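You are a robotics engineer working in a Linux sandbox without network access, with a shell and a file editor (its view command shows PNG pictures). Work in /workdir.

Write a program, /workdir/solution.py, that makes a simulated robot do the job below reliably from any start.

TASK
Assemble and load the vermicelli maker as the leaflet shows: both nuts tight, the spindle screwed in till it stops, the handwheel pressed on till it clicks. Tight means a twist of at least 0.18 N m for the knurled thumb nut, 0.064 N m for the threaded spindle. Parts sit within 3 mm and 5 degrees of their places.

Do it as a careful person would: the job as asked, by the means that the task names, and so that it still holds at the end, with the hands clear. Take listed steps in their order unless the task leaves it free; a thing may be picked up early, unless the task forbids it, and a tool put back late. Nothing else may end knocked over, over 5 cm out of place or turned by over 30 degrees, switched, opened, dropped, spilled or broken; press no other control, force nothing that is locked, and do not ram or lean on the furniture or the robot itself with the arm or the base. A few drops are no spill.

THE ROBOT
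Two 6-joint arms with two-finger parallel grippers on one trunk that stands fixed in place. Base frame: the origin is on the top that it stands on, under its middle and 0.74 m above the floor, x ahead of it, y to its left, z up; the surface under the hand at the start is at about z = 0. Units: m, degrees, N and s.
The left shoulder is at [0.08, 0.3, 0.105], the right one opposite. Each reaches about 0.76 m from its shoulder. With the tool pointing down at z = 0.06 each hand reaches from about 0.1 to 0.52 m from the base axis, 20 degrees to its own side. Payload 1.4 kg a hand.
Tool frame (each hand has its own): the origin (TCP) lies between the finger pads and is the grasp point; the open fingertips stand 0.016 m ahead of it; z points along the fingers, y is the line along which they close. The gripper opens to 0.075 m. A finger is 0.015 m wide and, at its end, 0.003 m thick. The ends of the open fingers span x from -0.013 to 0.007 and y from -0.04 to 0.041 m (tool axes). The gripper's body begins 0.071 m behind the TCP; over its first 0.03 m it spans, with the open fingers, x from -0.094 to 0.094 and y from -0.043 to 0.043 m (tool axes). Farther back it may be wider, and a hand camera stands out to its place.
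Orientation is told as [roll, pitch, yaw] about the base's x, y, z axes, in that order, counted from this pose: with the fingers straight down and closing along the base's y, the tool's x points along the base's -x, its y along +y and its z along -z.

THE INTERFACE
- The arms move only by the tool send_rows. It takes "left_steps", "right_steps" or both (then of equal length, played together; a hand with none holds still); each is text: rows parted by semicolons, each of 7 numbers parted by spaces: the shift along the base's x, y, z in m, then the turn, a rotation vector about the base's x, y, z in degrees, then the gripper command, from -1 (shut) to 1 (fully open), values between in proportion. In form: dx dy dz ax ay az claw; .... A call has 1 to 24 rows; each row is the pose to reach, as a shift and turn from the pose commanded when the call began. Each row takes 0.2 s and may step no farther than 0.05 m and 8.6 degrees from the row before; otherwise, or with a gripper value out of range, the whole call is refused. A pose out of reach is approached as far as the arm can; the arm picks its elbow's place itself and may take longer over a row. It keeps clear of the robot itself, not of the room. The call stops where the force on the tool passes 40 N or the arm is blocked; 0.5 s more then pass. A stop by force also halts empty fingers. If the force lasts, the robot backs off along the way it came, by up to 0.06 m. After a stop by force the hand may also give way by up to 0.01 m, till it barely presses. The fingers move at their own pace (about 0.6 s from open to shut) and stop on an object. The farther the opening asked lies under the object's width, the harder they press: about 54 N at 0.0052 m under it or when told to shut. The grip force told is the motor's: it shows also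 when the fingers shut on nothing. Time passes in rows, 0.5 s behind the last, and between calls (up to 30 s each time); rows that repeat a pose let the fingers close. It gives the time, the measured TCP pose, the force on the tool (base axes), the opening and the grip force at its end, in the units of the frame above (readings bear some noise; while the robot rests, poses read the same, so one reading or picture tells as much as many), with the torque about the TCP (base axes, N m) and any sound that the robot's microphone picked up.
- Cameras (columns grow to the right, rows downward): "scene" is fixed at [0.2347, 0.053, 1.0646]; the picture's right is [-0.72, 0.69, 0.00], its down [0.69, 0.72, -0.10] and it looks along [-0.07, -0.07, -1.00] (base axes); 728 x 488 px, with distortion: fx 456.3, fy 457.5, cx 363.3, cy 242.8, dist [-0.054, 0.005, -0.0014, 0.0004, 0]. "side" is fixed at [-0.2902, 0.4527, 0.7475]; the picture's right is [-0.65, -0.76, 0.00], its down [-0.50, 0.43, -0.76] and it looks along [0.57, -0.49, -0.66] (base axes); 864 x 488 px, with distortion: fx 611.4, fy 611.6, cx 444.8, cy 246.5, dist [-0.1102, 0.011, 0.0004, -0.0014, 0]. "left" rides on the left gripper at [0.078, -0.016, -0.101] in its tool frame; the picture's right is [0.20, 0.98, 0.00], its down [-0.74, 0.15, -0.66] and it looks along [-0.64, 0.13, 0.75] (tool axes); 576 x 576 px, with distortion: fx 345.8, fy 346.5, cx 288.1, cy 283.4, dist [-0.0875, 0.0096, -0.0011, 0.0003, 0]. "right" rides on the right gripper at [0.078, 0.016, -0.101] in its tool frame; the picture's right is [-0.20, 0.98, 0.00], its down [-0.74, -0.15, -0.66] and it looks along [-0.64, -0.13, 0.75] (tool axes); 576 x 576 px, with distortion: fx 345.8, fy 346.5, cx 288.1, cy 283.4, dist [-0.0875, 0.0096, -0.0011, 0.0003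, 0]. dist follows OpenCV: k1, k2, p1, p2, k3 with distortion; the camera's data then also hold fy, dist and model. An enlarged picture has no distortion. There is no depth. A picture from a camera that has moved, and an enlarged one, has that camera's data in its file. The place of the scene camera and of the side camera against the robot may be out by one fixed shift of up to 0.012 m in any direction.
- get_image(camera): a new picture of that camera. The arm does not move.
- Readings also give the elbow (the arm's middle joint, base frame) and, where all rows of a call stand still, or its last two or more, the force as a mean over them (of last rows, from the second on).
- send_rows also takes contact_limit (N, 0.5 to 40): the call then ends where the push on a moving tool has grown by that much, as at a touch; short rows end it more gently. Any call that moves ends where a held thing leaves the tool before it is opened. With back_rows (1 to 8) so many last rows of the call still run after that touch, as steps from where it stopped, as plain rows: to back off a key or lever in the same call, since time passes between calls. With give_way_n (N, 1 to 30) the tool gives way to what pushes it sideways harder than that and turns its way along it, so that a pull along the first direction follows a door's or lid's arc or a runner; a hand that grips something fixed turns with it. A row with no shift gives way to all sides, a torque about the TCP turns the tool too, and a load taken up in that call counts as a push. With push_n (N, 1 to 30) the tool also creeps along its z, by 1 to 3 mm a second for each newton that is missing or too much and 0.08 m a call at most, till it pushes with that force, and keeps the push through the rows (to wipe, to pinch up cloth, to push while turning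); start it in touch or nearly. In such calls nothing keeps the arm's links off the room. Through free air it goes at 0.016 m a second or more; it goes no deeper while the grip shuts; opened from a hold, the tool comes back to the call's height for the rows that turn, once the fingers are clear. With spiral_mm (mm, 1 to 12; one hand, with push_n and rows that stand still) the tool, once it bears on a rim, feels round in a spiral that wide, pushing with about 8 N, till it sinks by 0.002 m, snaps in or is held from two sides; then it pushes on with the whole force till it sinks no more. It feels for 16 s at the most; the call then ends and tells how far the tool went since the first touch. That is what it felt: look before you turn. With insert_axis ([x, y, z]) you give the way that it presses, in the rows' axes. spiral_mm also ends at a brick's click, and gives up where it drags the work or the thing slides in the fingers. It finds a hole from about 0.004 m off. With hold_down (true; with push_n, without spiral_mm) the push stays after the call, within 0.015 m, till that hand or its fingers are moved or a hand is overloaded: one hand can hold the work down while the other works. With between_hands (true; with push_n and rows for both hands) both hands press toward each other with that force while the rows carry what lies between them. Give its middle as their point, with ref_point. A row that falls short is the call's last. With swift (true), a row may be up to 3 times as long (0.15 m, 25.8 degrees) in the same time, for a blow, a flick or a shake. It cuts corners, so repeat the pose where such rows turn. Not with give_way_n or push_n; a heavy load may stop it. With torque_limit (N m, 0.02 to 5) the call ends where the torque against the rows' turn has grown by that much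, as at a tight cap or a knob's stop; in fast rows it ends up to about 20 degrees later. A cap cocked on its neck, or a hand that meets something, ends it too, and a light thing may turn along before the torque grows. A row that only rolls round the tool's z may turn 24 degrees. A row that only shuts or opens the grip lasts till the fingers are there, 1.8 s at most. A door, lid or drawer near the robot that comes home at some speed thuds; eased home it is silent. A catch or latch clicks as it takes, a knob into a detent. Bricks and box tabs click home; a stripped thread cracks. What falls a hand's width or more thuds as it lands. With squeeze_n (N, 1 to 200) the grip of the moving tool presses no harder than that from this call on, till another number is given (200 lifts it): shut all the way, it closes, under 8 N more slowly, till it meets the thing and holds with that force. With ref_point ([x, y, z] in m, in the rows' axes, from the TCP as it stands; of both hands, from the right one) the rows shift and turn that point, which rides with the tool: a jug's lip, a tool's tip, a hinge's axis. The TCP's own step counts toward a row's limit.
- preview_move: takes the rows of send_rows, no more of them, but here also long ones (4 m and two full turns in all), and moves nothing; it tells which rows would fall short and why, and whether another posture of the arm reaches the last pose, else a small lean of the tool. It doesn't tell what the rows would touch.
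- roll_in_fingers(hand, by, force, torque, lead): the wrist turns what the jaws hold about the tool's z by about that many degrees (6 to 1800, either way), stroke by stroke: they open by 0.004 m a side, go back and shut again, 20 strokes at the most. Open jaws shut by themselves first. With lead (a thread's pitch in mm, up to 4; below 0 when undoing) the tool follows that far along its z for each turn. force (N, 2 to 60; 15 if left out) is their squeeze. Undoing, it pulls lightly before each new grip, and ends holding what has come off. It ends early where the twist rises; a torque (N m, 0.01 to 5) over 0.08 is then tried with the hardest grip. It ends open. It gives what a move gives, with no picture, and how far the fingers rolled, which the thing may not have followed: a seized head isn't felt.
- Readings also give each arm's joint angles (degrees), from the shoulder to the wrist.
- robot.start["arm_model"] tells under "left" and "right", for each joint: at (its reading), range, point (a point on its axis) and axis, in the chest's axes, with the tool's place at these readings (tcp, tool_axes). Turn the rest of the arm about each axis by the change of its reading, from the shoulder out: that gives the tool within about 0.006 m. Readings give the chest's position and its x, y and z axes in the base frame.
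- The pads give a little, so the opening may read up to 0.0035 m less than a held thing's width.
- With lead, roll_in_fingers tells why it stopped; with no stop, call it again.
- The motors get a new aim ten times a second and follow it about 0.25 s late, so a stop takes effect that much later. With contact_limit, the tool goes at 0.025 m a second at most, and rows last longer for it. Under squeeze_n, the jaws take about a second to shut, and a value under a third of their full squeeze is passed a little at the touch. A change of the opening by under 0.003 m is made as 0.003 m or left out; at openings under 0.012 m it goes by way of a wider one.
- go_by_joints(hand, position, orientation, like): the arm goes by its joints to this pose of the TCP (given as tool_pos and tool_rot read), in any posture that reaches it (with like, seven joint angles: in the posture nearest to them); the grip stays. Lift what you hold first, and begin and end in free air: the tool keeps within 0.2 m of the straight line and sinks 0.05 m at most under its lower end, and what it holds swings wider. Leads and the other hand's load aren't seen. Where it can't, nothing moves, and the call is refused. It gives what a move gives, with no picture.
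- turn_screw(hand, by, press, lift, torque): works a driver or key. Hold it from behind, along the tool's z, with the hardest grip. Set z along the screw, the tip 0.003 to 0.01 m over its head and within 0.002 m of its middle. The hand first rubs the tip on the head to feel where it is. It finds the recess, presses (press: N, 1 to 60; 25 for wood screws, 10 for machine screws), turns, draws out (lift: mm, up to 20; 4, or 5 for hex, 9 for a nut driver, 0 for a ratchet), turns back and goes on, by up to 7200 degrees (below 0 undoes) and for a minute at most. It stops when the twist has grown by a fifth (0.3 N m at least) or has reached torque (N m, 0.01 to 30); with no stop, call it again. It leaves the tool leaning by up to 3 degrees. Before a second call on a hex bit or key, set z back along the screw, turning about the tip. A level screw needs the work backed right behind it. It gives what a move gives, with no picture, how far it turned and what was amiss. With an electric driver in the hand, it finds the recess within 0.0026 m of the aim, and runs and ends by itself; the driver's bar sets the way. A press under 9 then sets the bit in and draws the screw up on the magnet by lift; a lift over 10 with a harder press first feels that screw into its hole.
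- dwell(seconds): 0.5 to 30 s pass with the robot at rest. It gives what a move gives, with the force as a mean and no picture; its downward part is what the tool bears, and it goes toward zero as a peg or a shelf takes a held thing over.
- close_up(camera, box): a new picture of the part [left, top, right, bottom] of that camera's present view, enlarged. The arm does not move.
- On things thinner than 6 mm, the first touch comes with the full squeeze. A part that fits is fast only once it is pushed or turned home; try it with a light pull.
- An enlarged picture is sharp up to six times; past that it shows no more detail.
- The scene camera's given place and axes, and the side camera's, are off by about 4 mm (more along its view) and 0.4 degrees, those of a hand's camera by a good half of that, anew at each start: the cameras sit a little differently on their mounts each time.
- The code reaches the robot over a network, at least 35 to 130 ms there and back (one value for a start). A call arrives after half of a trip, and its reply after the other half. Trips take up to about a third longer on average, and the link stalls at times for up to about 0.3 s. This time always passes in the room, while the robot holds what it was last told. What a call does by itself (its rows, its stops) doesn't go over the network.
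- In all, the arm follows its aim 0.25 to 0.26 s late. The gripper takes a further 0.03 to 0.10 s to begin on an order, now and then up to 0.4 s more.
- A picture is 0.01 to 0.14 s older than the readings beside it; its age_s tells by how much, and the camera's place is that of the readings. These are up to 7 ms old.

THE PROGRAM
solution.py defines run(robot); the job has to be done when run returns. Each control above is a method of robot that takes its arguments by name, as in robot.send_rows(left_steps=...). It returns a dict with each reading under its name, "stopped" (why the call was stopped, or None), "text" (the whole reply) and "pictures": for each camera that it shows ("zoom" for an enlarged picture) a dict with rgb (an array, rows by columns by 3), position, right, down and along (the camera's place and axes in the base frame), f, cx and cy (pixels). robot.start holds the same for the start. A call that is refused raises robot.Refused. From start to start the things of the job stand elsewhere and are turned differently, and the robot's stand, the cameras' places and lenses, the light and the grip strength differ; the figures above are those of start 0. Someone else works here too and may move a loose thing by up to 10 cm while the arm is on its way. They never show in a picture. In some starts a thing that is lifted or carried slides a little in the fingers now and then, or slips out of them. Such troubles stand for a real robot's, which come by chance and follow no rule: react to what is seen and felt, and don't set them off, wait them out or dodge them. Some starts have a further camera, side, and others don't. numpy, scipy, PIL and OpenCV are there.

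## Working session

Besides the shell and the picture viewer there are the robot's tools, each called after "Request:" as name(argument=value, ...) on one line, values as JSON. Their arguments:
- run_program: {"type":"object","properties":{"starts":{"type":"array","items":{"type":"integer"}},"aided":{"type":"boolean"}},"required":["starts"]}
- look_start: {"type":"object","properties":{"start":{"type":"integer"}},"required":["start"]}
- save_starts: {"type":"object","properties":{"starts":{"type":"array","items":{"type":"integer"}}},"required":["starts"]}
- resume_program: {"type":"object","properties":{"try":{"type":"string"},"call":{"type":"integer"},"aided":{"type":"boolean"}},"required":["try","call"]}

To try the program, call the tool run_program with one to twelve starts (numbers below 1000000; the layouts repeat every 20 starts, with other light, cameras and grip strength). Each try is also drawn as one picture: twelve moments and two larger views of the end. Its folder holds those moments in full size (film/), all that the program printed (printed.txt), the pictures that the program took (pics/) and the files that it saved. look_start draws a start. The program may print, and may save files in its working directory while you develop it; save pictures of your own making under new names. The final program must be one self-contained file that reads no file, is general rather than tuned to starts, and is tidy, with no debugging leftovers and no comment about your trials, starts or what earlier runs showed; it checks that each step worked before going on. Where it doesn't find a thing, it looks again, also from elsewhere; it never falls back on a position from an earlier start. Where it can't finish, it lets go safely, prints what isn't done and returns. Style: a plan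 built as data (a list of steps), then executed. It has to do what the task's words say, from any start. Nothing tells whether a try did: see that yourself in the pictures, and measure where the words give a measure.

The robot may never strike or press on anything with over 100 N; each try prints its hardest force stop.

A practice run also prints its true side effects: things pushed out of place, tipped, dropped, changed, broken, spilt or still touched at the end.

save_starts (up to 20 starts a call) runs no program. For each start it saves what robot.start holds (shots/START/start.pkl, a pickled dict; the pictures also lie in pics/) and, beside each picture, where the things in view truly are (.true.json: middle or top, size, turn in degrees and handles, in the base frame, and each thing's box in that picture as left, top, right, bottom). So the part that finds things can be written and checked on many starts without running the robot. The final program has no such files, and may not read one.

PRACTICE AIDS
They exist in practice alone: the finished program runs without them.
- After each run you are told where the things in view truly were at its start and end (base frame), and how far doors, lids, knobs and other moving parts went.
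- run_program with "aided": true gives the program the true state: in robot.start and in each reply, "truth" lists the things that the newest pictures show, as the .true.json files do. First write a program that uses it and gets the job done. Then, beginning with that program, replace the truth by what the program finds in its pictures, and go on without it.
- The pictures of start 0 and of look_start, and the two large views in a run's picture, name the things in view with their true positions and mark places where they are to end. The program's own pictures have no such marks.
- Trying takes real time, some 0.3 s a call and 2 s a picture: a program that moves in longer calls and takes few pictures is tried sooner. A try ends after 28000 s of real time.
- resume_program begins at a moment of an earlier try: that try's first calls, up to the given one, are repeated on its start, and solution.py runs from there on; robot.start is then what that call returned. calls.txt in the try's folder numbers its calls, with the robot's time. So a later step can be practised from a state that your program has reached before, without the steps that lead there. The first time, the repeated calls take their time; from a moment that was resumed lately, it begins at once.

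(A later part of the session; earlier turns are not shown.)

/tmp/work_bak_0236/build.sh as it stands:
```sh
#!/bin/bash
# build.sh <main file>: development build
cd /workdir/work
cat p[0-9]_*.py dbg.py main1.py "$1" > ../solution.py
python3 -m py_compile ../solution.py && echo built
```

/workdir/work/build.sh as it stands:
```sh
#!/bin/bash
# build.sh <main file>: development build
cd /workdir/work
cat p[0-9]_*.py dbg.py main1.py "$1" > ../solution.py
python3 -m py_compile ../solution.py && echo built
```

```bash
cd /workdir/work; sed -n '420,830p' p9_job.py
```

```text
            if attempt:
                arm.grip(grip.opening(0.004 + 0.001 * attempt))
            arm.grip(0.0, squeeze_n=SOFT_SQUEEZE + 0.2 * attempt if grip.soft else FULL_SQUEEZE)
            arm.follow([arm.aim] * 3)
            log('  gap', mm(arm.gap), arm.reading[arm.side + '_grasp_force']) #dbg
            if not grip.soft or arm.gap < 0.875 * grip.width:
                break

    def pick_up(self, tool):
        arm, part, grip = self.arm, self.part, self.grip
        arm.settle(tool @ pose([0, 0, -0.025]), within=0.002)
        arm.ease(arm.line(tool, 14))
        log('  at', dd(arm.T, tool)) #dbg
        self.close_fingers()
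        if not self.gripped():
            arm.grip(grip.opening(WIDE))
            arm.glide(tool @ pose([0, 0, -0.04]))
            raise Trouble("the fingers missed it")
        arm.load, arm.held, self.last_seen = self.cell.loose.pop(part.name), inv(self.hold.tool), None
        in_holder = part.kind == "spindle" and tilt(part.T) < 20
        arm.follow(arm.line(shifted(tool, 0.045 * part.T[:3, 2] if in_holder else 0.035 * UP), 8))

    def set_down(self):
        """Put the held part on a free spot, as nearly upright as the arm can, and let it settle in a loose grip."""
        arm = self.arm
        place = self.planner.laying(arm, self.grip, arm.held)
        if place is None:
            raise Trouble("no room to set it down")
        arm.travel(arm.reach(shifted(place @ inv(arm.held), 0.03 * UP)))
        arm.settle(shifted(place @ inv(arm.held), 0.015 * UP), within=0.002)
        arm.ease(arm.pressing(arm.line(place @ inv(arm.held), 12), 0.5))
        log('  set down', dd(arm.T @ arm.held, place), round(tilt(place))) #dbg
        self.part.T, self.part.eye, arm.load = levelled(place, place[:3, 3]) if tilt(place) < 30 else place, None, None
        self.cell.add_loose(self.part)
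        self.over_stand, self.last_seen = False, self.part.middle
        with contextlib.suppress(Trouble):
            arm.follow([arm.aim] * 6, squeeze_n=LOOSE_SQUEEZE)
        arm.grip(self.grip.opening(WIDE), squeeze_n=LOOSE_SQUEEZE)
        arm.glide(arm.T @ pose([0, 0, -0.04]))
        arm.back_off()
        if tilt(place) >= 30:
            self.cell.tuck(arm)
            self.cell.forget(self.part)

    def locate(self):
        """Make sure that a part of this step's kind is known, and that the other parts still lie where they did."""
        cell, survey, kind = self.cell, self.survey, self.step.kind
        if self.over_stand:
            self.search_stand()
        self.over_stand = self.entered = False
        if self.step.part in cell.mounted:
            return
        if survey.review() or kind in survey.missing():
            survey.look_over()
        if not cell.lying(kind):
            survey.search(kind, self.last_seen)
        if not cell.lying(kind):
            raise Trouble("it can't be found")

    def fetch(self):
        """Take the part so that it can be put in. One that lies badly, or slides in the fingers, is first stood up."""
        cell, planner, direct = self.cell, self.planner, True
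        for _ in range(8):
            if self.holding:
                if self.sits_well() and direct and planner.placing(self.arm, self.grip, self.arm.held)[0] > 0.002:
                    return
                self.set_down()
            self.locate()
            if self.step.part in cell.mounted:
                return
            self.part = min(cell.lying(self.step.kind), key=lambda t: tilt(t.T))
            self.last_seen = self.part.middle if self.last_seen is None else self.last_seen
            direct = planner.direct_hold(self.part)
            hold = direct or planner.turning_hold(self.part)
            if hold is None:
                self.survey.disproved.append(cell.loose.pop(self.part.name))
                raise Trouble("no way to take it")
            self.take(hold)
        raise Trouble("it can't be taken the right way")

    # ------------------------------------------------ watching the work at the stand

    def post_watcher(self, joints):
        """Bring the other hand's camera to where it sees the mouth from another side, clear of these postures.

        Places from which an attempt has been watched already count for less.
        """
        cell, arm, watcher = self.cell, self.arm, self.cell.other(self.arm)
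        target, corners = apply(cell.stand, self.planner.centre), cell.stand_corners()
        obstacles = Group(cell.things() + [piece for q in [arm.q, *joints] for piece in arm.body(q, berth=Arm.BERTH)])
        hiding = Group(cell.things(without=[self.part]) + arm.body(joints[0]))
        wanted, near = target + HOVER * UP + self.shape.edges(UP, 0.008)[0], around(target, 0.04)
        own_ray = apply(arm.errors.true(joints[0]), arm.mount[:3, 3]) - target

        def worth(option):
            q, camera = option
            tool = watcher.errors.true(q)
            apart = np.sin(np.radians(angle((camera - target) * (1, 1, 0), own_ray * (1, 1, 0))))
            fingers = hand_shape(75, watcher.mirror, False).hides(apply(inv(tool), near), watcher.mount[:3, 3], 0.0)
            in_picture = watcher.eye.first.inside(watcher.eye.pixels(corners, tool @ watcher.mount))
            return (0.6 * apart + 0.3 * in_picture.mean() - hiding.hides(wanted, camera, 0.001).mean() - fingers.mean()
                    - 2 * abs(np.linalg.norm(camera - target) - 0.26) + 10 * comfort(watcher, [q])
                    - 0.2 * sum(np.abs(q - post).max() < 12 for post in self.posts))

        options = sorted(cell.viewpoints(watcher, target, (0.22, 0.26, 0.3, 0.34), (20, 32, 44)), key=worth, reverse=True)
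        q = next((q for need in (0.03, 0.018) for q, _ in options if watcher.clearance(q, obstacles) > need), None)
        if q is None:
            raise Trouble("no place to watch from")
        self.posts.append(q)
        watcher.grip(FULL_OPENING)
        watcher.travel(q)

    def go_over(self, height):
        """Bring the working hand up to so high over its hovering pose, and post the watching one."""
        over = (self.arm.reach(shifted(self.cell.stand @ self.hover, share * height * UP)) for share in (1.0, 0.5, 0.0))
        self.cell.tuck(self.cell.other(self.arm))
        self.over_stand = True
        self.arm.travel(next((q for q in over if q is not None), None))
        self.post_watcher([self.arm.q])

    def pictures(self, wide):
        """Close pictures of the mouth from both hands, placed in the stand's frame."""
        cell, views, doubtful = self.cell, [], [] if self.holding else [self.part]
        for eye in (cell.other(self.arm).eye, self.arm.eye):
            if wide:
                eye.stand = None
                view = eye.zoom(cell.stand_corners())
                found = cell.see_stand(eye, [view], 0.012, without=doubtful)
                log('  wide', eye.name, round(found.score, 2), found.count, dd(found.T, cell.stand)); keep('wide' + eye.name, cell.assembly(doubtful), found.T, [view], cell.hands(eye)) #dbg
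                if found.score < 0.4:
                    raise Trouble("the stand is not where it was")
                eye.stand = found.T
            middle = apply(eye.stand, self.planner.centre + 0.25 * self.shape.high[2] * UP)
            view = eye.zoom(around(middle, max(0.045, self.part.radius + 0.012)))
            found = cell.see_stand(eye, [view], loose=(0.001, 0.15, 0.3), without=doubtful)
            log('  near', eye.name, round(found.score, 2), found.count, dd(found.T, eye.stand)); keep('near' + eye.name, cell.assembly(doubtful), found.T, [view], cell.hands(eye)) #dbg
            if found.score < 0.45 and not wide:
                return self.pictures(True)
            eye.stand, view.T = found.T, inv(found.T) @ view.T
            views.append(view)
        cell.stand = self.arm.eye.stand
        return views

    @property
    def hand(self):
        """The working hand as a placed shape in the stand's frame."""
        return hand_shape(round(self.arm.gap * 1000), self.arm.mirror, False), inv(self.cell.stand) @ self.arm.T

    def measure(self, views, guesses, lean=4.0, search=0.0):
        """The best fit of the part in the pictures, in the stand's frame; lean is how far it may lean off the guesses."""
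        prior = stiffness(max(0.003, search), (lean, lean, 4.0))
        blockers = [(self.cell.assembly(without=[self.part]), np.eye(4)), self.hand]
        fits = [fit(self.look, T, views, prior, blockers, search) for T in guesses]
        found = fit(self.look, max(fits, key=lambda f: f.score).T, views, prior, blockers, coarse=2)
        log('  part', round(found.score, 2), getattr(found, 'each', ''), found.count, dd(found.T, guesses[0]), 'at', mm(found.T[:3, 3] - self.planner.centre), 'tilt', round(tilt(found.T), 1), len(guesses)); keep('part' + self.part.kind, self.look, found.T, views, blockers) #dbg
        return found

    def sight(self, wide=False):
        """Measure with both hand cameras where the part is in the stand's frame."""
        arm, views = self.arm, self.pictures(wide)
        guess = self.carried if self.holding else self.part.T
        doubt, lean = (unit(guess[:3, 3] - views[1].eye), 4.0) if self.holding else (UP, 0.3)
        found = self.measure(views, [guess], lean)
        if wide or found.score < 0.65:
            guesses = [shifted(guess, k * doubt) for k in (0, -0.008, -0.004, -0.002, 0.002, 0.004, 0.008)]
            others = self.measure(views, guesses, lean), self.measure(views, [guess], lean, 0.006)
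            found = max(found, *others, key=lambda f: f.score)
        if found.score < 0.35:
            raise Trouble("it is lost from sight")
        if self.holding:
            arm.held = inv(arm.T) @ self.cell.stand @ found.T
        if self.holding and self.step.side and wide:
            self.see_stud(views, found.T)
        self.part.T = found.T if self.holding else pose(self.planner.near_centre(found.T[:3, 3], self.step.play))
        return found.T

    def see_stud(self, views, T):
        """Measure the stud under a part that hovers at T: the crossbar, which fills the pictures, has play on it."""
        blockers, prior = [self.hand, (self.shape, T)], stiffness((0.0015, 0.0015, 0.0005), 0.02)
        guesses = scattered(pose([0, self.step.side, 0]), 0.0012)
        found = max((fit(SHAPES["stud"], guess, views, prior, blockers, coarse=2) for guess in guesses), key=lambda f: f.score)
        log('  stud', round(found.score, 2), found.count, dd(found.T, guesses[0])[:3]) #dbg
        if found.score > 0.6 and found.count > 15:
            self.planner.axis = found.T[:2, 3]

    def see_seated(self, wide, need):
        """Look at a part that was let go at the mouth, and count it as mounted if it sits in its place.

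        Gives the fit that it has where it lies otherwise.
        """
        step, centre = self.step, self.planner.centre
        self.part.T = place = pose([*centre[:2], step.place])
        views = self.pictures(wide)
        seated = self.measure(views, scattered(place, 0.002), 0.02)
        other = seated
        if seated.score < 0.6:
            higher = [pose([*centre[:2], z]) for z in np.linspace(step.place, step.mouth, 4)]
            other = self.measure(views, higher + [turned(higher[-1], by * rot([0, 0, yaw])[:, 0]) for by in (12, 25) for yaw in range(0, 360, 60)])
        if other.score < 0.55:
            fallen = [lying_on(self.shape, R, centre) for R in attitudes(step.kind, (0, 45, 90, 180))]
            other = max(other, self.measure(views, fallen, 8.0, 0.014), key=lambda f: f.score)

        def in_place(found):
            off = found.T[:3, 3] - place[:3, 3]
            return np.hypot(*off[:2]) < 0.0045 and abs(off[2]) < 0.0025 and tilt(found.T) < 6

        fits = in_place(seated) and seated.score > need and (in_place(other) or other.score < seated.score + 0.1)
        if self.clicked if step.force else fits:
            self.part.T = levelled(seated.T, self.planner.near_centre(np.append(seated.T[:2, 3], step.place), step.play))
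            self.cell.mounted[step.part] = self.part
        return other

    def search_stand(self):
        """Look for a part that was let go at the mouth: it may be in its place or lie askew there."""
        self.arm.grip(FULL_OPENING)
        self.go_over(0.03)
        self.cell.forget(self.part)
        found = self.see_seated(True, 0.35 if self.entered else 0.52)
        if self.step.part not in self.cell.mounted and found.score > 0.55:
            self.part.T = self.cell.stand @ found.T
            self.cell.add_loose(self.part)

    # ------------------------------------------------ putting in

    @property
    def carried(self):
        """The held part's pose in the stand's frame, by the arm's readings."""
        return inv(self.cell.stand) @ self.arm.T @ self.arm.held

    @property
    def height(self):
        return self.carried[2, 3]

    def tool_for(self, height):
        """The tool's pose that has the held part upright over the mouth, its foot at this height."""
        T = levelled(self.carried, [*self.planner.centre[:2], height])
        if self.step.kind == "crossbar":
            T = turned(T, [0, 0, -wrap(heading(T[:3, 0]), 180)])
        return self.cell.stand @ T @ inv(self.arm.held)

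    def line_up(self, wide):
        """Hover the part just over the mouth, by sight."""
        for attempt in range(3):
            T = self.sight(wide and not attempt)
            off = np.linalg.norm(T[:2, 3] - self.planner.centre[:2])
            if off < 0.001 and tilt(T) < 1.0 and T[2, 3] < self.step.mouth + HOVER + 0.002:
                break
            self.arm.settle(self.tool_for(self.step.mouth + HOVER))

    def bring(self):
        arm = self.arm
        self.hover = inv(self.cell.stand) @ self.planner.placing(arm, self.grip, arm.held)[1]
        self.go_over(0.012)
        if not self.sits_well():
            raise Trouble("it has slid in the fingers")
        self.line_up(True)

    def lower(self, height, force=0.0):
        arm = self.arm
        goal = self.tool_for(height)
        count = int(np.clip(np.linalg.norm(goal[:3, 3] - arm.T[:3, 3]) / 0.0012, 6, 16))
        arm.ease(arm.pressing(arm.line(goal, count, arm.q), force))
        log('  lowered', dd(arm.T, goal), arm.reading[arm.side + '_ft_force']) #dbg

    def rise(self):
        """Draw the held part straight up, clear of the mouth."""
        up = self.step.mouth + HOVER - self.height
        if up > 0:
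            self.arm.ease(self.arm.line(shifted(self.arm.T, up * UP), 8, self.arm.q))

    def feel(self, radius, force):
        """Rub the part lightly round the mouth, in a spiral out and in again."""
        arm = self.arm
        goal, path = self.tool_for(self.step.mouth - 0.001), [arm.q]
        for share in np.linspace(0, 1, 38):
            offset = radius * np.sin(np.pi * share) * rot([0, 0, 1080 * share])[:, 0]
            path += arm.line(shifted(goal, offset), 1, path[-1])
        arm.ease(arm.pressing(path[1:], force))
        log('  felt', dd(arm.T, goal), arm.reading[arm.side + '_ft_force']) #dbg

    def work_down(self, height, within):
        """Lower the held part to a height, rubbing it free where it catches. Gives whether it got there."""
        self.lower(height, 1.0)
        if self.height > height + 0.001:
            self.feel(self.spiral, 2.0)
        return self.sight()[2, 3] < height + within

    def insert(self):
        """Fetch the part and start it into its opening. Gives whether it is in the fingers; if not, it is in place."""
        step = self.step
        if step.part not in self.cell.mounted:
            self.fetch()
        if not self.holding:
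            return False
        self.bring()
        for self.spiral in (0.002, 0.003, 0.004, 0.005):
            self.entered = self.work_down(step.mouth - 0.004, 0.002)
            if self.entered:
                return True
            self.rise()
            self.line_up(False)
        raise Trouble("it does not go in")

    def let_go(self):
        """Open the fingers, draw back and see that the part is in its place."""
        arm, step = self.arm, self.step
        arm.ease([arm.q] * 2, 1.0)
        arm.grip(self.grip.opening(NARROW))
        arm.load = None
        arm.follow(arm.line(arm.errors.true(arm.aim) @ pose([0, 0, -0.02]), 5))
        self.see_seated(False, 0.35)
        if step.part not in self.cell.mounted:
            raise Trouble("it is not in its place")

    # ------------------------------------------------ the actions

    def lay(self):
        if self.insert():
            lowest = self.planner.lowest(self.grip, self.arm.held)
            for _ in range(2):
                if self.height > lowest + 0.0008:
                    self.lower(lowest, 0.0 if self.step.above_rim else 1.5)
                    if self.sight()[2, 3] > lowest + 0.002:
                        self.feel(0.002, 3.0)
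            self.let_go()

    def press(self):
        if not self.clicked and self.insert():
            arm, aims = self.arm, []
            for force in np.linspace(3, self.step.force, 9):
                aims += arm.pressing(arm.line(self.tool_for(self.height), 1, arm.q), force)
                arm.follow(arm.trembling(list(np.linspace(arm.aim, aims[-1], 6)[1:]) + aims[-1:] * 4, 1.0, 0.6))
                log('  press', force, mm(self.height), arm.reading[arm.side + '_ft_force'], arm.reading[arm.side + '_moment'], round(arm.chain.margin(aims[-1]), 1), dd(arm.T, self.tool_for(self.height))) #dbg
                if self.clicked:
                    break
            arm.follow(list(np.linspace(arm.aim, aims[0], 10)))
            if not self.clicked:
                raise Trouble("it does not click")
            self.sight()
            self.let_go()

    def screw(self):
        cell, step, last = self.cell, self.step, self.cell.last_arm
        self.part = cell.mounted[step.part]
        strokes = max((Strokes(self.planner, arm) for arm in cell.arms), key=lambda s: s.worth + 15 * (s.arm is last))
        if strokes.worth < 10:
            raise Trouble("no room to turn it")
        arm, strokes.height = strokes.arm, self.part.T[2, 3]
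        self.arm, self.grip = arm, strokes.grip
        log('  strokes', arm.side, round(strokes.first), round(strokes.last), round(angle(strokes.hold[:3, 2], -UP))) #dbg
        if arm is not last:
            cell.tuck(cell.other(arm))
        spins = strokes.middle, *np.linspace(strokes.first, strokes.last, 6)
        self.post_watcher([arm.errors.joints(strokes.tool(spin, strokes.height))[0] for spin in spins])
        arm.grip(strokes.open)
        arm.travel(arm.errors.joints(strokes.tool(strokes.middle, strokes.height) @ pose([0, 0, -0.022]))[0])
        strokes.aim_at(self.sight(True))
        arm.ease(arm.line(strokes.tool(strokes.middle, strokes.height), 8))
        squeeze, twist = 9.0, 0.17 + step.twist
        for _ in range(15):
            before, count = strokes.height, int(np.clip((strokes.height - step.place) / strokes.advance + 3, 3, 9))
            strokes.turn(count, squeeze)
            self.part.T[2, 3] = strokes.height
            strokes.aim_at(self.sight())
            followed = (before - strokes.height) / strokes.advance
            if strokes.height < step.place + 0.0015 and followed < count - 1.5:
                felt = strokes.tighten(twist)
                log('  tightened', twist, round(felt, 3)) #dbg
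                if felt > 0.05 + step.twist:
                    return arm.follow(arm.line(arm.errors.true(arm.aim) @ pose([0, 0, -0.025]), 5))
                twist = min(1.15 * twist, 0.5)
            elif followed < 1:
                squeeze = min(1.6 * squeeze, 30.0)
        raise Trouble("it does not get tight")


def finish(cell, failed):
    """Take the hands away. A worker that failed first sets down what it still holds."""
    try:
        if failed:
            failed.recover()
            if failed.holding:
                failed.set_down()
        for arm in cell.arms:
            cell.tuck(arm)
    except Trouble as trouble:
        print(f"the hands could not be cleared: {trouble}")


def run(robot):
    cell = Cell(robot)
    survey, worker, todo = Survey(cell), None, list(PLAN)
    try:
        survey.begin()
        while todo:
            log('STEP', todo[0].action, todo[0].part); save(cell, survey, f'before_{len(PLAN) - len(todo)}') #dbg
            worker = Worker(survey, todo[0])
            worker.carry_out()
            cell.last_arm, worker = worker.arm, None
            todo.pop(0)
    except Trouble as trouble:
        print(f"stopped: {trouble}. Not done: " + ", ".join(f"{step.action} the {step.part}" for step in todo))
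    finish(cell, worker)
    if not todo:
        print("the vermicelli maker is assembled and loaded")
```

```bash
cd /workdir/work; cat p6_arm.py; cat m_all.py main1.py dbg.py
```

```text
# ---------------------------------------------------------------- cameras and arms

class Trouble(Exception):
    """Something did not work out; the step may be tried again."""


class Eye:
    """One camera: T is where it is believed to be, stand where it last saw the stand."""

    def __init__(self, robot, name):
        picture = robot.start["pictures"][name]
        self.robot, self.name, self.first = robot, name, View(picture)
        self.T, self.stand = self.first.T, None
        self.radial = np.zeros(2) if picture.get("dist") is None else np.array(picture["dist"][:2])

    def whole(self):
        return View(self.robot.get_image(camera=self.name)["pictures"][self.name], self.T)

    def pixels(self, points, T=None):
        """Where points are in the camera's plain picture, now or from another pose."""
        local = apply(inv(self.T if T is None else T), points)
        flat = np.clip(local[:, :2] / np.maximum(local[:, 2:], 0.02), -1.3, 1.3)
        r2 = np.sum(flat ** 2, axis=1, keepdims=True)
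        return self.first.centre + self.first.f * flat * (1 + self.radial[0] * r2 + self.radial[1] * r2 ** 2)

    def enlarged(self, low, high):
        size = self.first.size
        low, high = np.clip(low, 0, size), np.clip(high, 0, size)
        span = size * max(((high - low) / size).max(), 1 / 6)
        low = np.clip((low + high - span) / 2, 0, size - span)
        box = [int(v) for v in (*low, *(low + span))]
        return View(self.robot.close_up(camera=self.name, box=box)["pictures"]["zoom"], self.T)

    def zoom(self, points):
        """An enlarged picture that covers the points, as far as the camera sees them."""
        pixels = self.pixels(points)
        return self.enlarged(pixels.min(axis=0), pixels.max(axis=0))

    def tiles(self, points):
        """Enlarged pictures of those ninths of the view that hold any of the points."""
        ninth = self.first.size / 3
        cells = {tuple(cell) for cell in (self.pixels(points) // ninth).astype(int) if 0 <= cell.min() and cell.max() < 3}
        return [self.enlarged((np.array(cell) - 0.1) * ninth, (np.array(cell) + 1.1) * ninth) for cell in sorted(cells)]


def around(centre, reach):
    """Points on a ball."""
    ways = box_corners((-1, -1, -1), (1, 1, 1)) / np.sqrt(3)
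    return centre + reach * np.vstack([ways, np.eye(3), -np.eye(3)])


class Arm:
    """One arm. Its methods take and give true poses; the path is laid out in joint readings."""

    STICTION = np.array([0.4, 0.5, -0.5, 0.7, 0.6, 0.5])
    ROOMY, BERTH = 0.028, 16

    def __init__(self, cell, side):
        self.cell, self.side, self.mirror = cell, side, 1 if side == "right" else -1
        self.chain = Chain(cell.robot.start, side)
        self.errors = Errors(self.chain)
        self.eye = Eye(cell.robot, side)
        self.load, self.held, self.opening = None, None, FULL_OPENING
        self.mount, self.barred = np.eye(4), []
        self.update(cell.robot.start)
        self.aim = self.q
        self.calibrate_mount()
        self.update(cell.robot.start)

    def update(self, reading):
        angles = Rotation.from_euler("xyz", reading[self.side + "_tool_rot"], degrees=True)
        self.read = pose(reading[self.side + "_tool_pos"], angles.as_matrix() @ TOOL_DOWN)
        self.q = self.chain.solve(self.read, np.array(reading[self.side + "_joint angles"])[Chain.JOINTS])[0]
        self.T = self.errors.true(self.q)
        self.eye.T = self.T @ self.mount
        self.gap = float(reading[self.side + "_finger_gap"])
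        self.empty = self.gap < 0.0012 or reading[self.side + "_grasp_force"] < 1.5
        self.reading = reading

    def calibrate_mount(self):
        """Find where the camera truly sits from its view of the open fingertips."""
        view = self.eye.first
        self.mount = view.T = inv(self.read) @ view.T
        found = fit(fingertip_edges(), np.eye(4), [view], stiffness(0.003, 0.2), search=0.006)
        if found.score > 0.5 and self.gap > FULL_OPENING - 0.001:
            self.mount = inv(found.T) @ self.mount

    # ------------------------------------------------ the space that it takes up

    def body(self, q=None, with_camera=True, berth=0):
        """Hand and links as placed shapes, the links with a berth (mm) round them."""
        q = self.q if q is None else q
        joints = self.chain.links(q)[1]
        links = [(Shape().tube(-30 - berth, 1000 * np.linalg.norm(b - a) + 30 + berth, 38 + berth), upright(a, b - a))
                 for a, b in zip(joints[1:4], joints[2:5])]
        return [(hand_shape(round(self.gap * 1000), self.mirror, with_camera), self.errors.true(q))] + links

    def distances(self, q, obstacles, gap=None, spacing=10, loaded=True):
        """How far the points of hand, forearm and load are from the obstacles; fingertips may come nearer."""
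        T, joints = self.errors.true(q), self.chain.links(q)[1]
        hand = hand_skin(round((self.gap if gap is None else gap) * 1000), self.mirror, spacing)
        links = np.vstack([np.linspace(joints[2], joints[3], 10), np.linspace(joints[3], joints[4], 4)])
        links = (links[:, None] + around(0, 0.04)).reshape(-1, 3)
        points, allowance = [apply(T, hand), links], [fingertip_allowance(hand), np.zeros(len(links))]
        if loaded and self.load:
            points.append(apply(T @ self.held, self.load.shape.edges(UP, 0.008)[0]))
            allowance.append(np.full(len(points[-1]), 0.003))
        spread = apply(T, hand_skin(75, self.mirror, spacing))
        own = np.minimum(from_segment(spread, joints[1], joints[2]) - 0.044,
                         from_segment(spread, joints[0] - 0.06 * UP, joints[0] + 0.02 * UP) - 0.058).clip(None, FAR)
        own -= FAR * any(np.abs(q - barred).max() < 5 for barred in self.barred)
        return np.concatenate([obstacles.distance(np.vstack(points)) + np.concatenate(allowance), own])

    def clearance(self, q, obstacles, **how):
        return float(self.distances(q, obstacles, **how).min())

    def reach(self, T, seed=None):
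        """Joint readings for a true pose, or None."""
        q, margin = self.errors.joints(T, seed)
        return q if margin > 3.0 else None

    def reach_all(self, poses):
        """Joint readings for each of some neighbouring poses, or None."""
        joints = []
        for T in poses:
            joints.append(self.reach(T, joints[0] if joints else None))
            if joints[-1] is None:
                return None
        return joints

    # ------------------------------------------------ paths

    def paced(self, corners, pace):
        """Rows along a joint path; pace is the share of the greatest step, for all or for each leg."""
        rows = []
        for a, b, share in zip(corners, corners[1:], np.broadcast_to(pace, len(corners) - 1)):
            poses = [self.chain.forward(q) for q in np.linspace(a, b, 7)]
            steps = np.array([difference(n, m) for m, n in zip(poses, poses[1:])])
            need = 6 * max(np.linalg.norm(steps[:, :3], axis=1).max() / 0.04, np.linalg.norm(steps[:, 3:], axis=1).max() / 7.5)
            rows += list(np.linspace(a, b, int(need / share) + 2)[1:])
        return rows

    def line(self, goal, count=None, start=None):
        """Joint readings along the straight way to a true pose."""
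        path = [self.aim if start is None else start]
        origin = self.errors.true(path[0])
        step = difference(goal, origin)
        count = count or int(max(np.linalg.norm(step[:3]) / 0.01, np.linalg.norm(step[3:]) / 4)) + 1
        for k in range(1, count + 1):
            q, margin = self.errors.joints(between(origin, goal, k / count), path[-1])
            if margin < 1.5:
                raise Trouble(f"the {self.side} hand can't reach that far")
            path.append(q)
        return path[1:]

    def way_out(self, q, obstacles):
        """Short steps from a tight spot into free room."""
        path = [q]
        ways = [unit([np.cos(t), np.sin(t), 0.3]) for t in np.arange(8) * np.pi / 4] + [UP]
        while len(path) < 20 and self.clearance(path[-1], obstacles) < self.ROOMY:
            T = self.errors.true(path[-1])
            outward = np.cross(unit(np.append((T[:3, 3] - self.chain.base)[:2], 0)), UP)
            options = [self.errors.joints(turned(shifted(T, 0.012 * way), lean * outward), path[-1])
                       for way in ways for lean in (0, 3)]
            options = [n for n, margin in options if margin > min(3.0, self.chain.margin(path[-1]))]
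            if not options:
                break
            path.append(min(options, key=lambda n: np.exp(-self.distances(n, obstacles) / 0.006).sum()))
        return path

    def detour(self, start, goal, free):
        """The corners of a free way between two postures, from two random trees that grow toward each other."""
        random, trees = np.random.default_rng(0), ([[start]], [[goal]])

        def grow(tree, aim):
            way = min(tree, key=lambda w: np.abs(w[-1] - aim) @ (3, 3, 2, 1, 1, 0.7))
            rows = list(itertools.takewhile(free, self.paced([way[-1], aim], 0.5)))
            tree += [way + [q] for q in rows[::-5]]
            return way + rows[-1:]

        for k in range(250):
            first = grow(trees[k % 2], random.uniform(np.minimum(start, goal) - 30, np.maximum(start, goal) + 30))
            second = grow(trees[1 - k % 2], first[-1])
            if np.allclose(first[-1], second[-1]):
                corners, way = (first + second[-2::-1])[::1 - 2 * (k % 2)], [start]
                while len(corners) > 1:
                    far = next((n for n in range(len(corners) - 1, 1, -1) if all(map(free, self.paced([corners[0], corners[n]], 0.5)))), 1)
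                    corners, way = corners[far:], way + [corners[far]]
                return way
        return None

    def route(self, goal, obstacles):
        """Rows that lead to the goal's joint readings, clear of the obstacles."""
        out, back = self.way_out(self.aim, obstacles), self.way_out(goal, obstacles)[::-1]
        a, b, lift = out[-1], back[0], np.array([0, -10, 0, 3, 0, 0])
        margin = min(3.0, self.chain.margin(a) - 0.1, self.chain.margin(b) - 0.1)
        plain = [[a, b]] + [[a, *via, b] for k in (1, 2, 3) for via in ([(a + b) / 2 + k * lift], [a + k * lift, b + k * lift])]
        for room in (0.02, 0.012):
            need = min(room, self.clearance(a, obstacles) - 0.002, self.clearance(b, obstacles) - 0.002)

            def free(q):
                return self.chain.margin(q) > margin and self.clearance(q, obstacles) > need

            way = next((way for way in plain if all(map(free, self.paced(way, 0.5)))), None) or self.detour(a, b, free)
            log('  route', self.side, room, way and len(way), mm(need)) if not way or len(way) > 2 else None #dbg
            if way:
                pace = [0.45] * (len(out) - 1) + [0.55 if self.load else 0.8] * (len(way) - 1) + [0.45] * (len(back) - 1)
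                return self.paced(out + way[1:-1] + back, pace)
        raise Trouble(f"no free way for the {self.side} arm")

    # ------------------------------------------------ moving

    def play(self, path, openings, options):
        origin = self.chain.forward(self.aim)
        rows = [[*difference(self.chain.forward(q), origin), 2 * opening / FULL_OPENING - 1] for q, opening in zip(path, openings)]
        text = ";".join(" ".join(f"{value:.5f}" for value in row) for row in rows)
        try:
            reply = self.cell.note(self.cell.robot.send_rows(**{self.side + "_steps": text}, **options))
        except self.cell.robot.Refused as refusal:
            raise Trouble(f"the robot refused a move: {refusal}")
        self.aim, self.opening = path[-1], openings[-1]
        if reply["stopped"] or "out of reach" in reply["text"]:
            row = re.search(r"row (\d+)", reply["text"])
            if row and "left the tool" not in reply["text"]:
                self.barred.append(path[min(int(row[1]), len(path)) - 1])
            self.aim = self.q
            raise Trouble(f"the {self.side} arm was stopped: {reply['stopped'] or 'out of reach'}")

    def follow(self, path, openings=None, **options):
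        """Play rows of joint readings."""
        if not options.get("swift"):
            path = self.paced([self.aim, *path], 1.08)
        openings = [self.opening] * len(path) if openings is None else openings
        for first in range(0, len(path), 24):
            self.play(path[first:first + 24], openings[first:first + 24], options)

    def travel(self, goal):
        if goal is None:
            raise Trouble(f"the {self.side} hand can't get there")
        if np.abs(goal - self.aim).max() > 0.5:
            self.follow(self.route(goal, self.cell.obstacles(self)))

    def glide(self, goal):
        self.follow(self.line(goal))

    def trembling(self, path, first, last):
        """The path with a small to and fro in every joint, which keeps the joints from sticking."""
        sizes = np.linspace(first, last, len(path))
        return [q + self.STICTION * size * (-1) ** k for k, (q, size) in enumerate(zip(path, sizes))] + [path[-1]]

    def ease(self, path, size=1.4):
        """Follow a short path slowly and come to rest at its end."""
        self.follow(self.trembling(path, size, size)[:-1] + self.trembling([path[-1]] * 7, size, 0.6)[len(path) % 2:])

    def pressing(self, path, force):
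        """The path with aims that make the held part's foot, or the fingertips, press down with a force."""
        foot = self.held[:3, 3] if self.load else PAD
        return [self.chain.bearing(q, apply(self.chain.forward(q), foot), -f * UP)
                for q, f in zip(path, np.broadcast_to(force, len(path)))]

    def settle(self, goal, within=0.001):
        """Come to rest on a true pose in free air."""
        for _ in range(3):
            way = self.line(goal)
            self.follow(way + self.trembling([way[-1]] * 16, 1.9, 0.6))
            self.aim = self.aim + 0.7 * (self.q - self.aim)
            if np.linalg.norm(self.T[:3, 3] - goal[:3, 3]) < within:
                break

    def draw_back(self, by):
        """Draw the hand back along its fingers, unless that brings it nearer to something."""
        obstacles, path = self.cell.obstacles(self), self.line(self.T @ pose([0, 0, -by]), 6, self.q)
        if self.clearance(path[-1], obstacles) > min(self.clearance(self.q, obstacles), 0.02) - 0.001:
            self.follow(path)

    def back_off(self):
        """Relax and leave a tight spot."""
        self.follow(self.paced([self.aim] + self.way_out(self.q, self.cell.obstacles(self)), 0.3))

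    def grip(self, opening, **options):
        self.follow([self.aim] * 2, openings=[opening] * 2, **options)
run = quiet(run)
import types
class _P(pickle.Pickler):
    def persistent_id(s, o): return 'robot' if isinstance(o, Counting) else None
def save(cell, survey, name):
    sys.modules.setdefault(Cell.__module__, types.ModuleType(Cell.__module__)).__dict__.update({k: v for k, v in globals().items() if isinstance(v, type)})
    try:
        for e in [cell.scene] + [a.eye for a in cell.arms]: e.first.blurs = {}
        for a in cell.arms: a.reading = {k: v for k, v in a.reading.items() if k != 'pictures'}
        with open(name + '.pkl', 'wb') as f: _P(f).dump(dict(survey=survey, calls=DBG['calls']))
    except Exception as e: log('save failed', e)
class _U(pickle.Unpickler):
    def find_class(s, m, n): return globals()[n] if n in globals() and (m.startswith('<run') or m == '__main__') else super().find_class(m, n)
    def persistent_load(s, p): return s.robot
def restore(robot, path):
    u = _U(open(path, 'rb')); u.robot = robot; D = u.load(); DBG['calls'] = D['calls']
    if robot: D['survey'].cell.note(robot.dwell(seconds=.5))
    return D['survey']
def quiet(f):
    def run(robot):
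        sys.stdout=open('log.txt','w')
        try: f(Counting(robot))
        except Exception:
            import traceback; traceback.print_exc(file=sys.stdout); print(traceback.format_exc()[-300:],file=sys.__stdout__)
        finally: print({k: round(v) for k, v in DBG.items() if k[:2] in ('n ', 'wa')}, 'cpu', round(time.process_time())); sys.stdout.flush(); sys.stdout=sys.__stdout__
    return run


# ================================================================ development only
import pickle, time, os, sys, types
np.set_printoptions(precision=4, suppress=True, linewidth=200)
DBG = dict(calls=0, fits=0)
def mm(v): return np.round(np.asarray(v) * 1e3, 1)
def dd(a, b): return np.round(difference(a, b) * [1e3, 1e3, 1e3, 1, 1, 1], 1)
def log(*a): print(f"[{DBG['calls']} {DBG.get('clock',0):.0f}s]", *a, flush=True)
class Counting:
    def __init__(s, robot): s._r = robot; s.start = robot.start; s.Refused = robot.Refused
    def __getattr__(s, name):
        f = getattr(s._r, name)
        def call(**k):
            DBG['calls'] += 1; t0 = time.time(); r = f(**k); DBG['wall ' + name] = DBG.get('wall ' + name, 0) + time.time() - t0; DBG['n ' + name] = DBG.get('n ' + name, 0) + 1; DBG['clock'] = r.get('clock', DBG.get('clock', 0)); DBG['truth'] = r.get('truth', DBG.get('truth'))
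            if name == 'send_rows':
                extra = [l for l in r['text'].split('\n') if l and not l.startswith(('clock', 'left_', 'right_', 'chest', 'left joints', 'right joints'))]
                if extra: log('  robot:', ' | '.join(extra)[:400])
            return r
        return call
def keep(tag, shape, T, views, blockers=(), **more):
    os.makedirs('fits', exist_ok=True); DBG['fits'] += 1
    for k, v in enumerate(views):
        im = v.rgb.copy()
        for u, w in Outline(shape, T, v, blockers, spacing=6).pixels: cv2.circle(im, (int(u * 16), int(w * 16)), 12, (255, 0, 255), -1, cv2.LINE_AA, 4)
        cv2.imwrite(f"fits/{DBG['calls']:04d}_{DBG['fits']:03d}_{tag}_{k}.jpg", im[:, :, ::-1])
    if tag[:4] in ('see', 'load', 'part') or tag[:3] in ('see',) or tag[:2] == 'id':
        sys.modules.setdefault(Cell.__module__, types.ModuleType(Cell.__module__)).__dict__.update({k: v for k, v in globals().items() if isinstance(v, type)})
        pickle.dump(dict(tag=tag, T=T, views=[dict(rgb=cv2.imencode('.jpg', v.rgb, [1, 97])[1], T=v.T, f=v.f, centre=v.centre) for v in views], blockers=list(blockers), shape=shape, **more), open(f"fits/{DBG['calls']:04d}_{DBG['fits']:03d}_{tag}.pkl", 'wb'))
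```

```bash
cd /workdir/work; ./build.sh m_all.py; df -h /workdir | tail -1
```

```text
built
/dev/vda        252G  8.5G   73G  11% /
```

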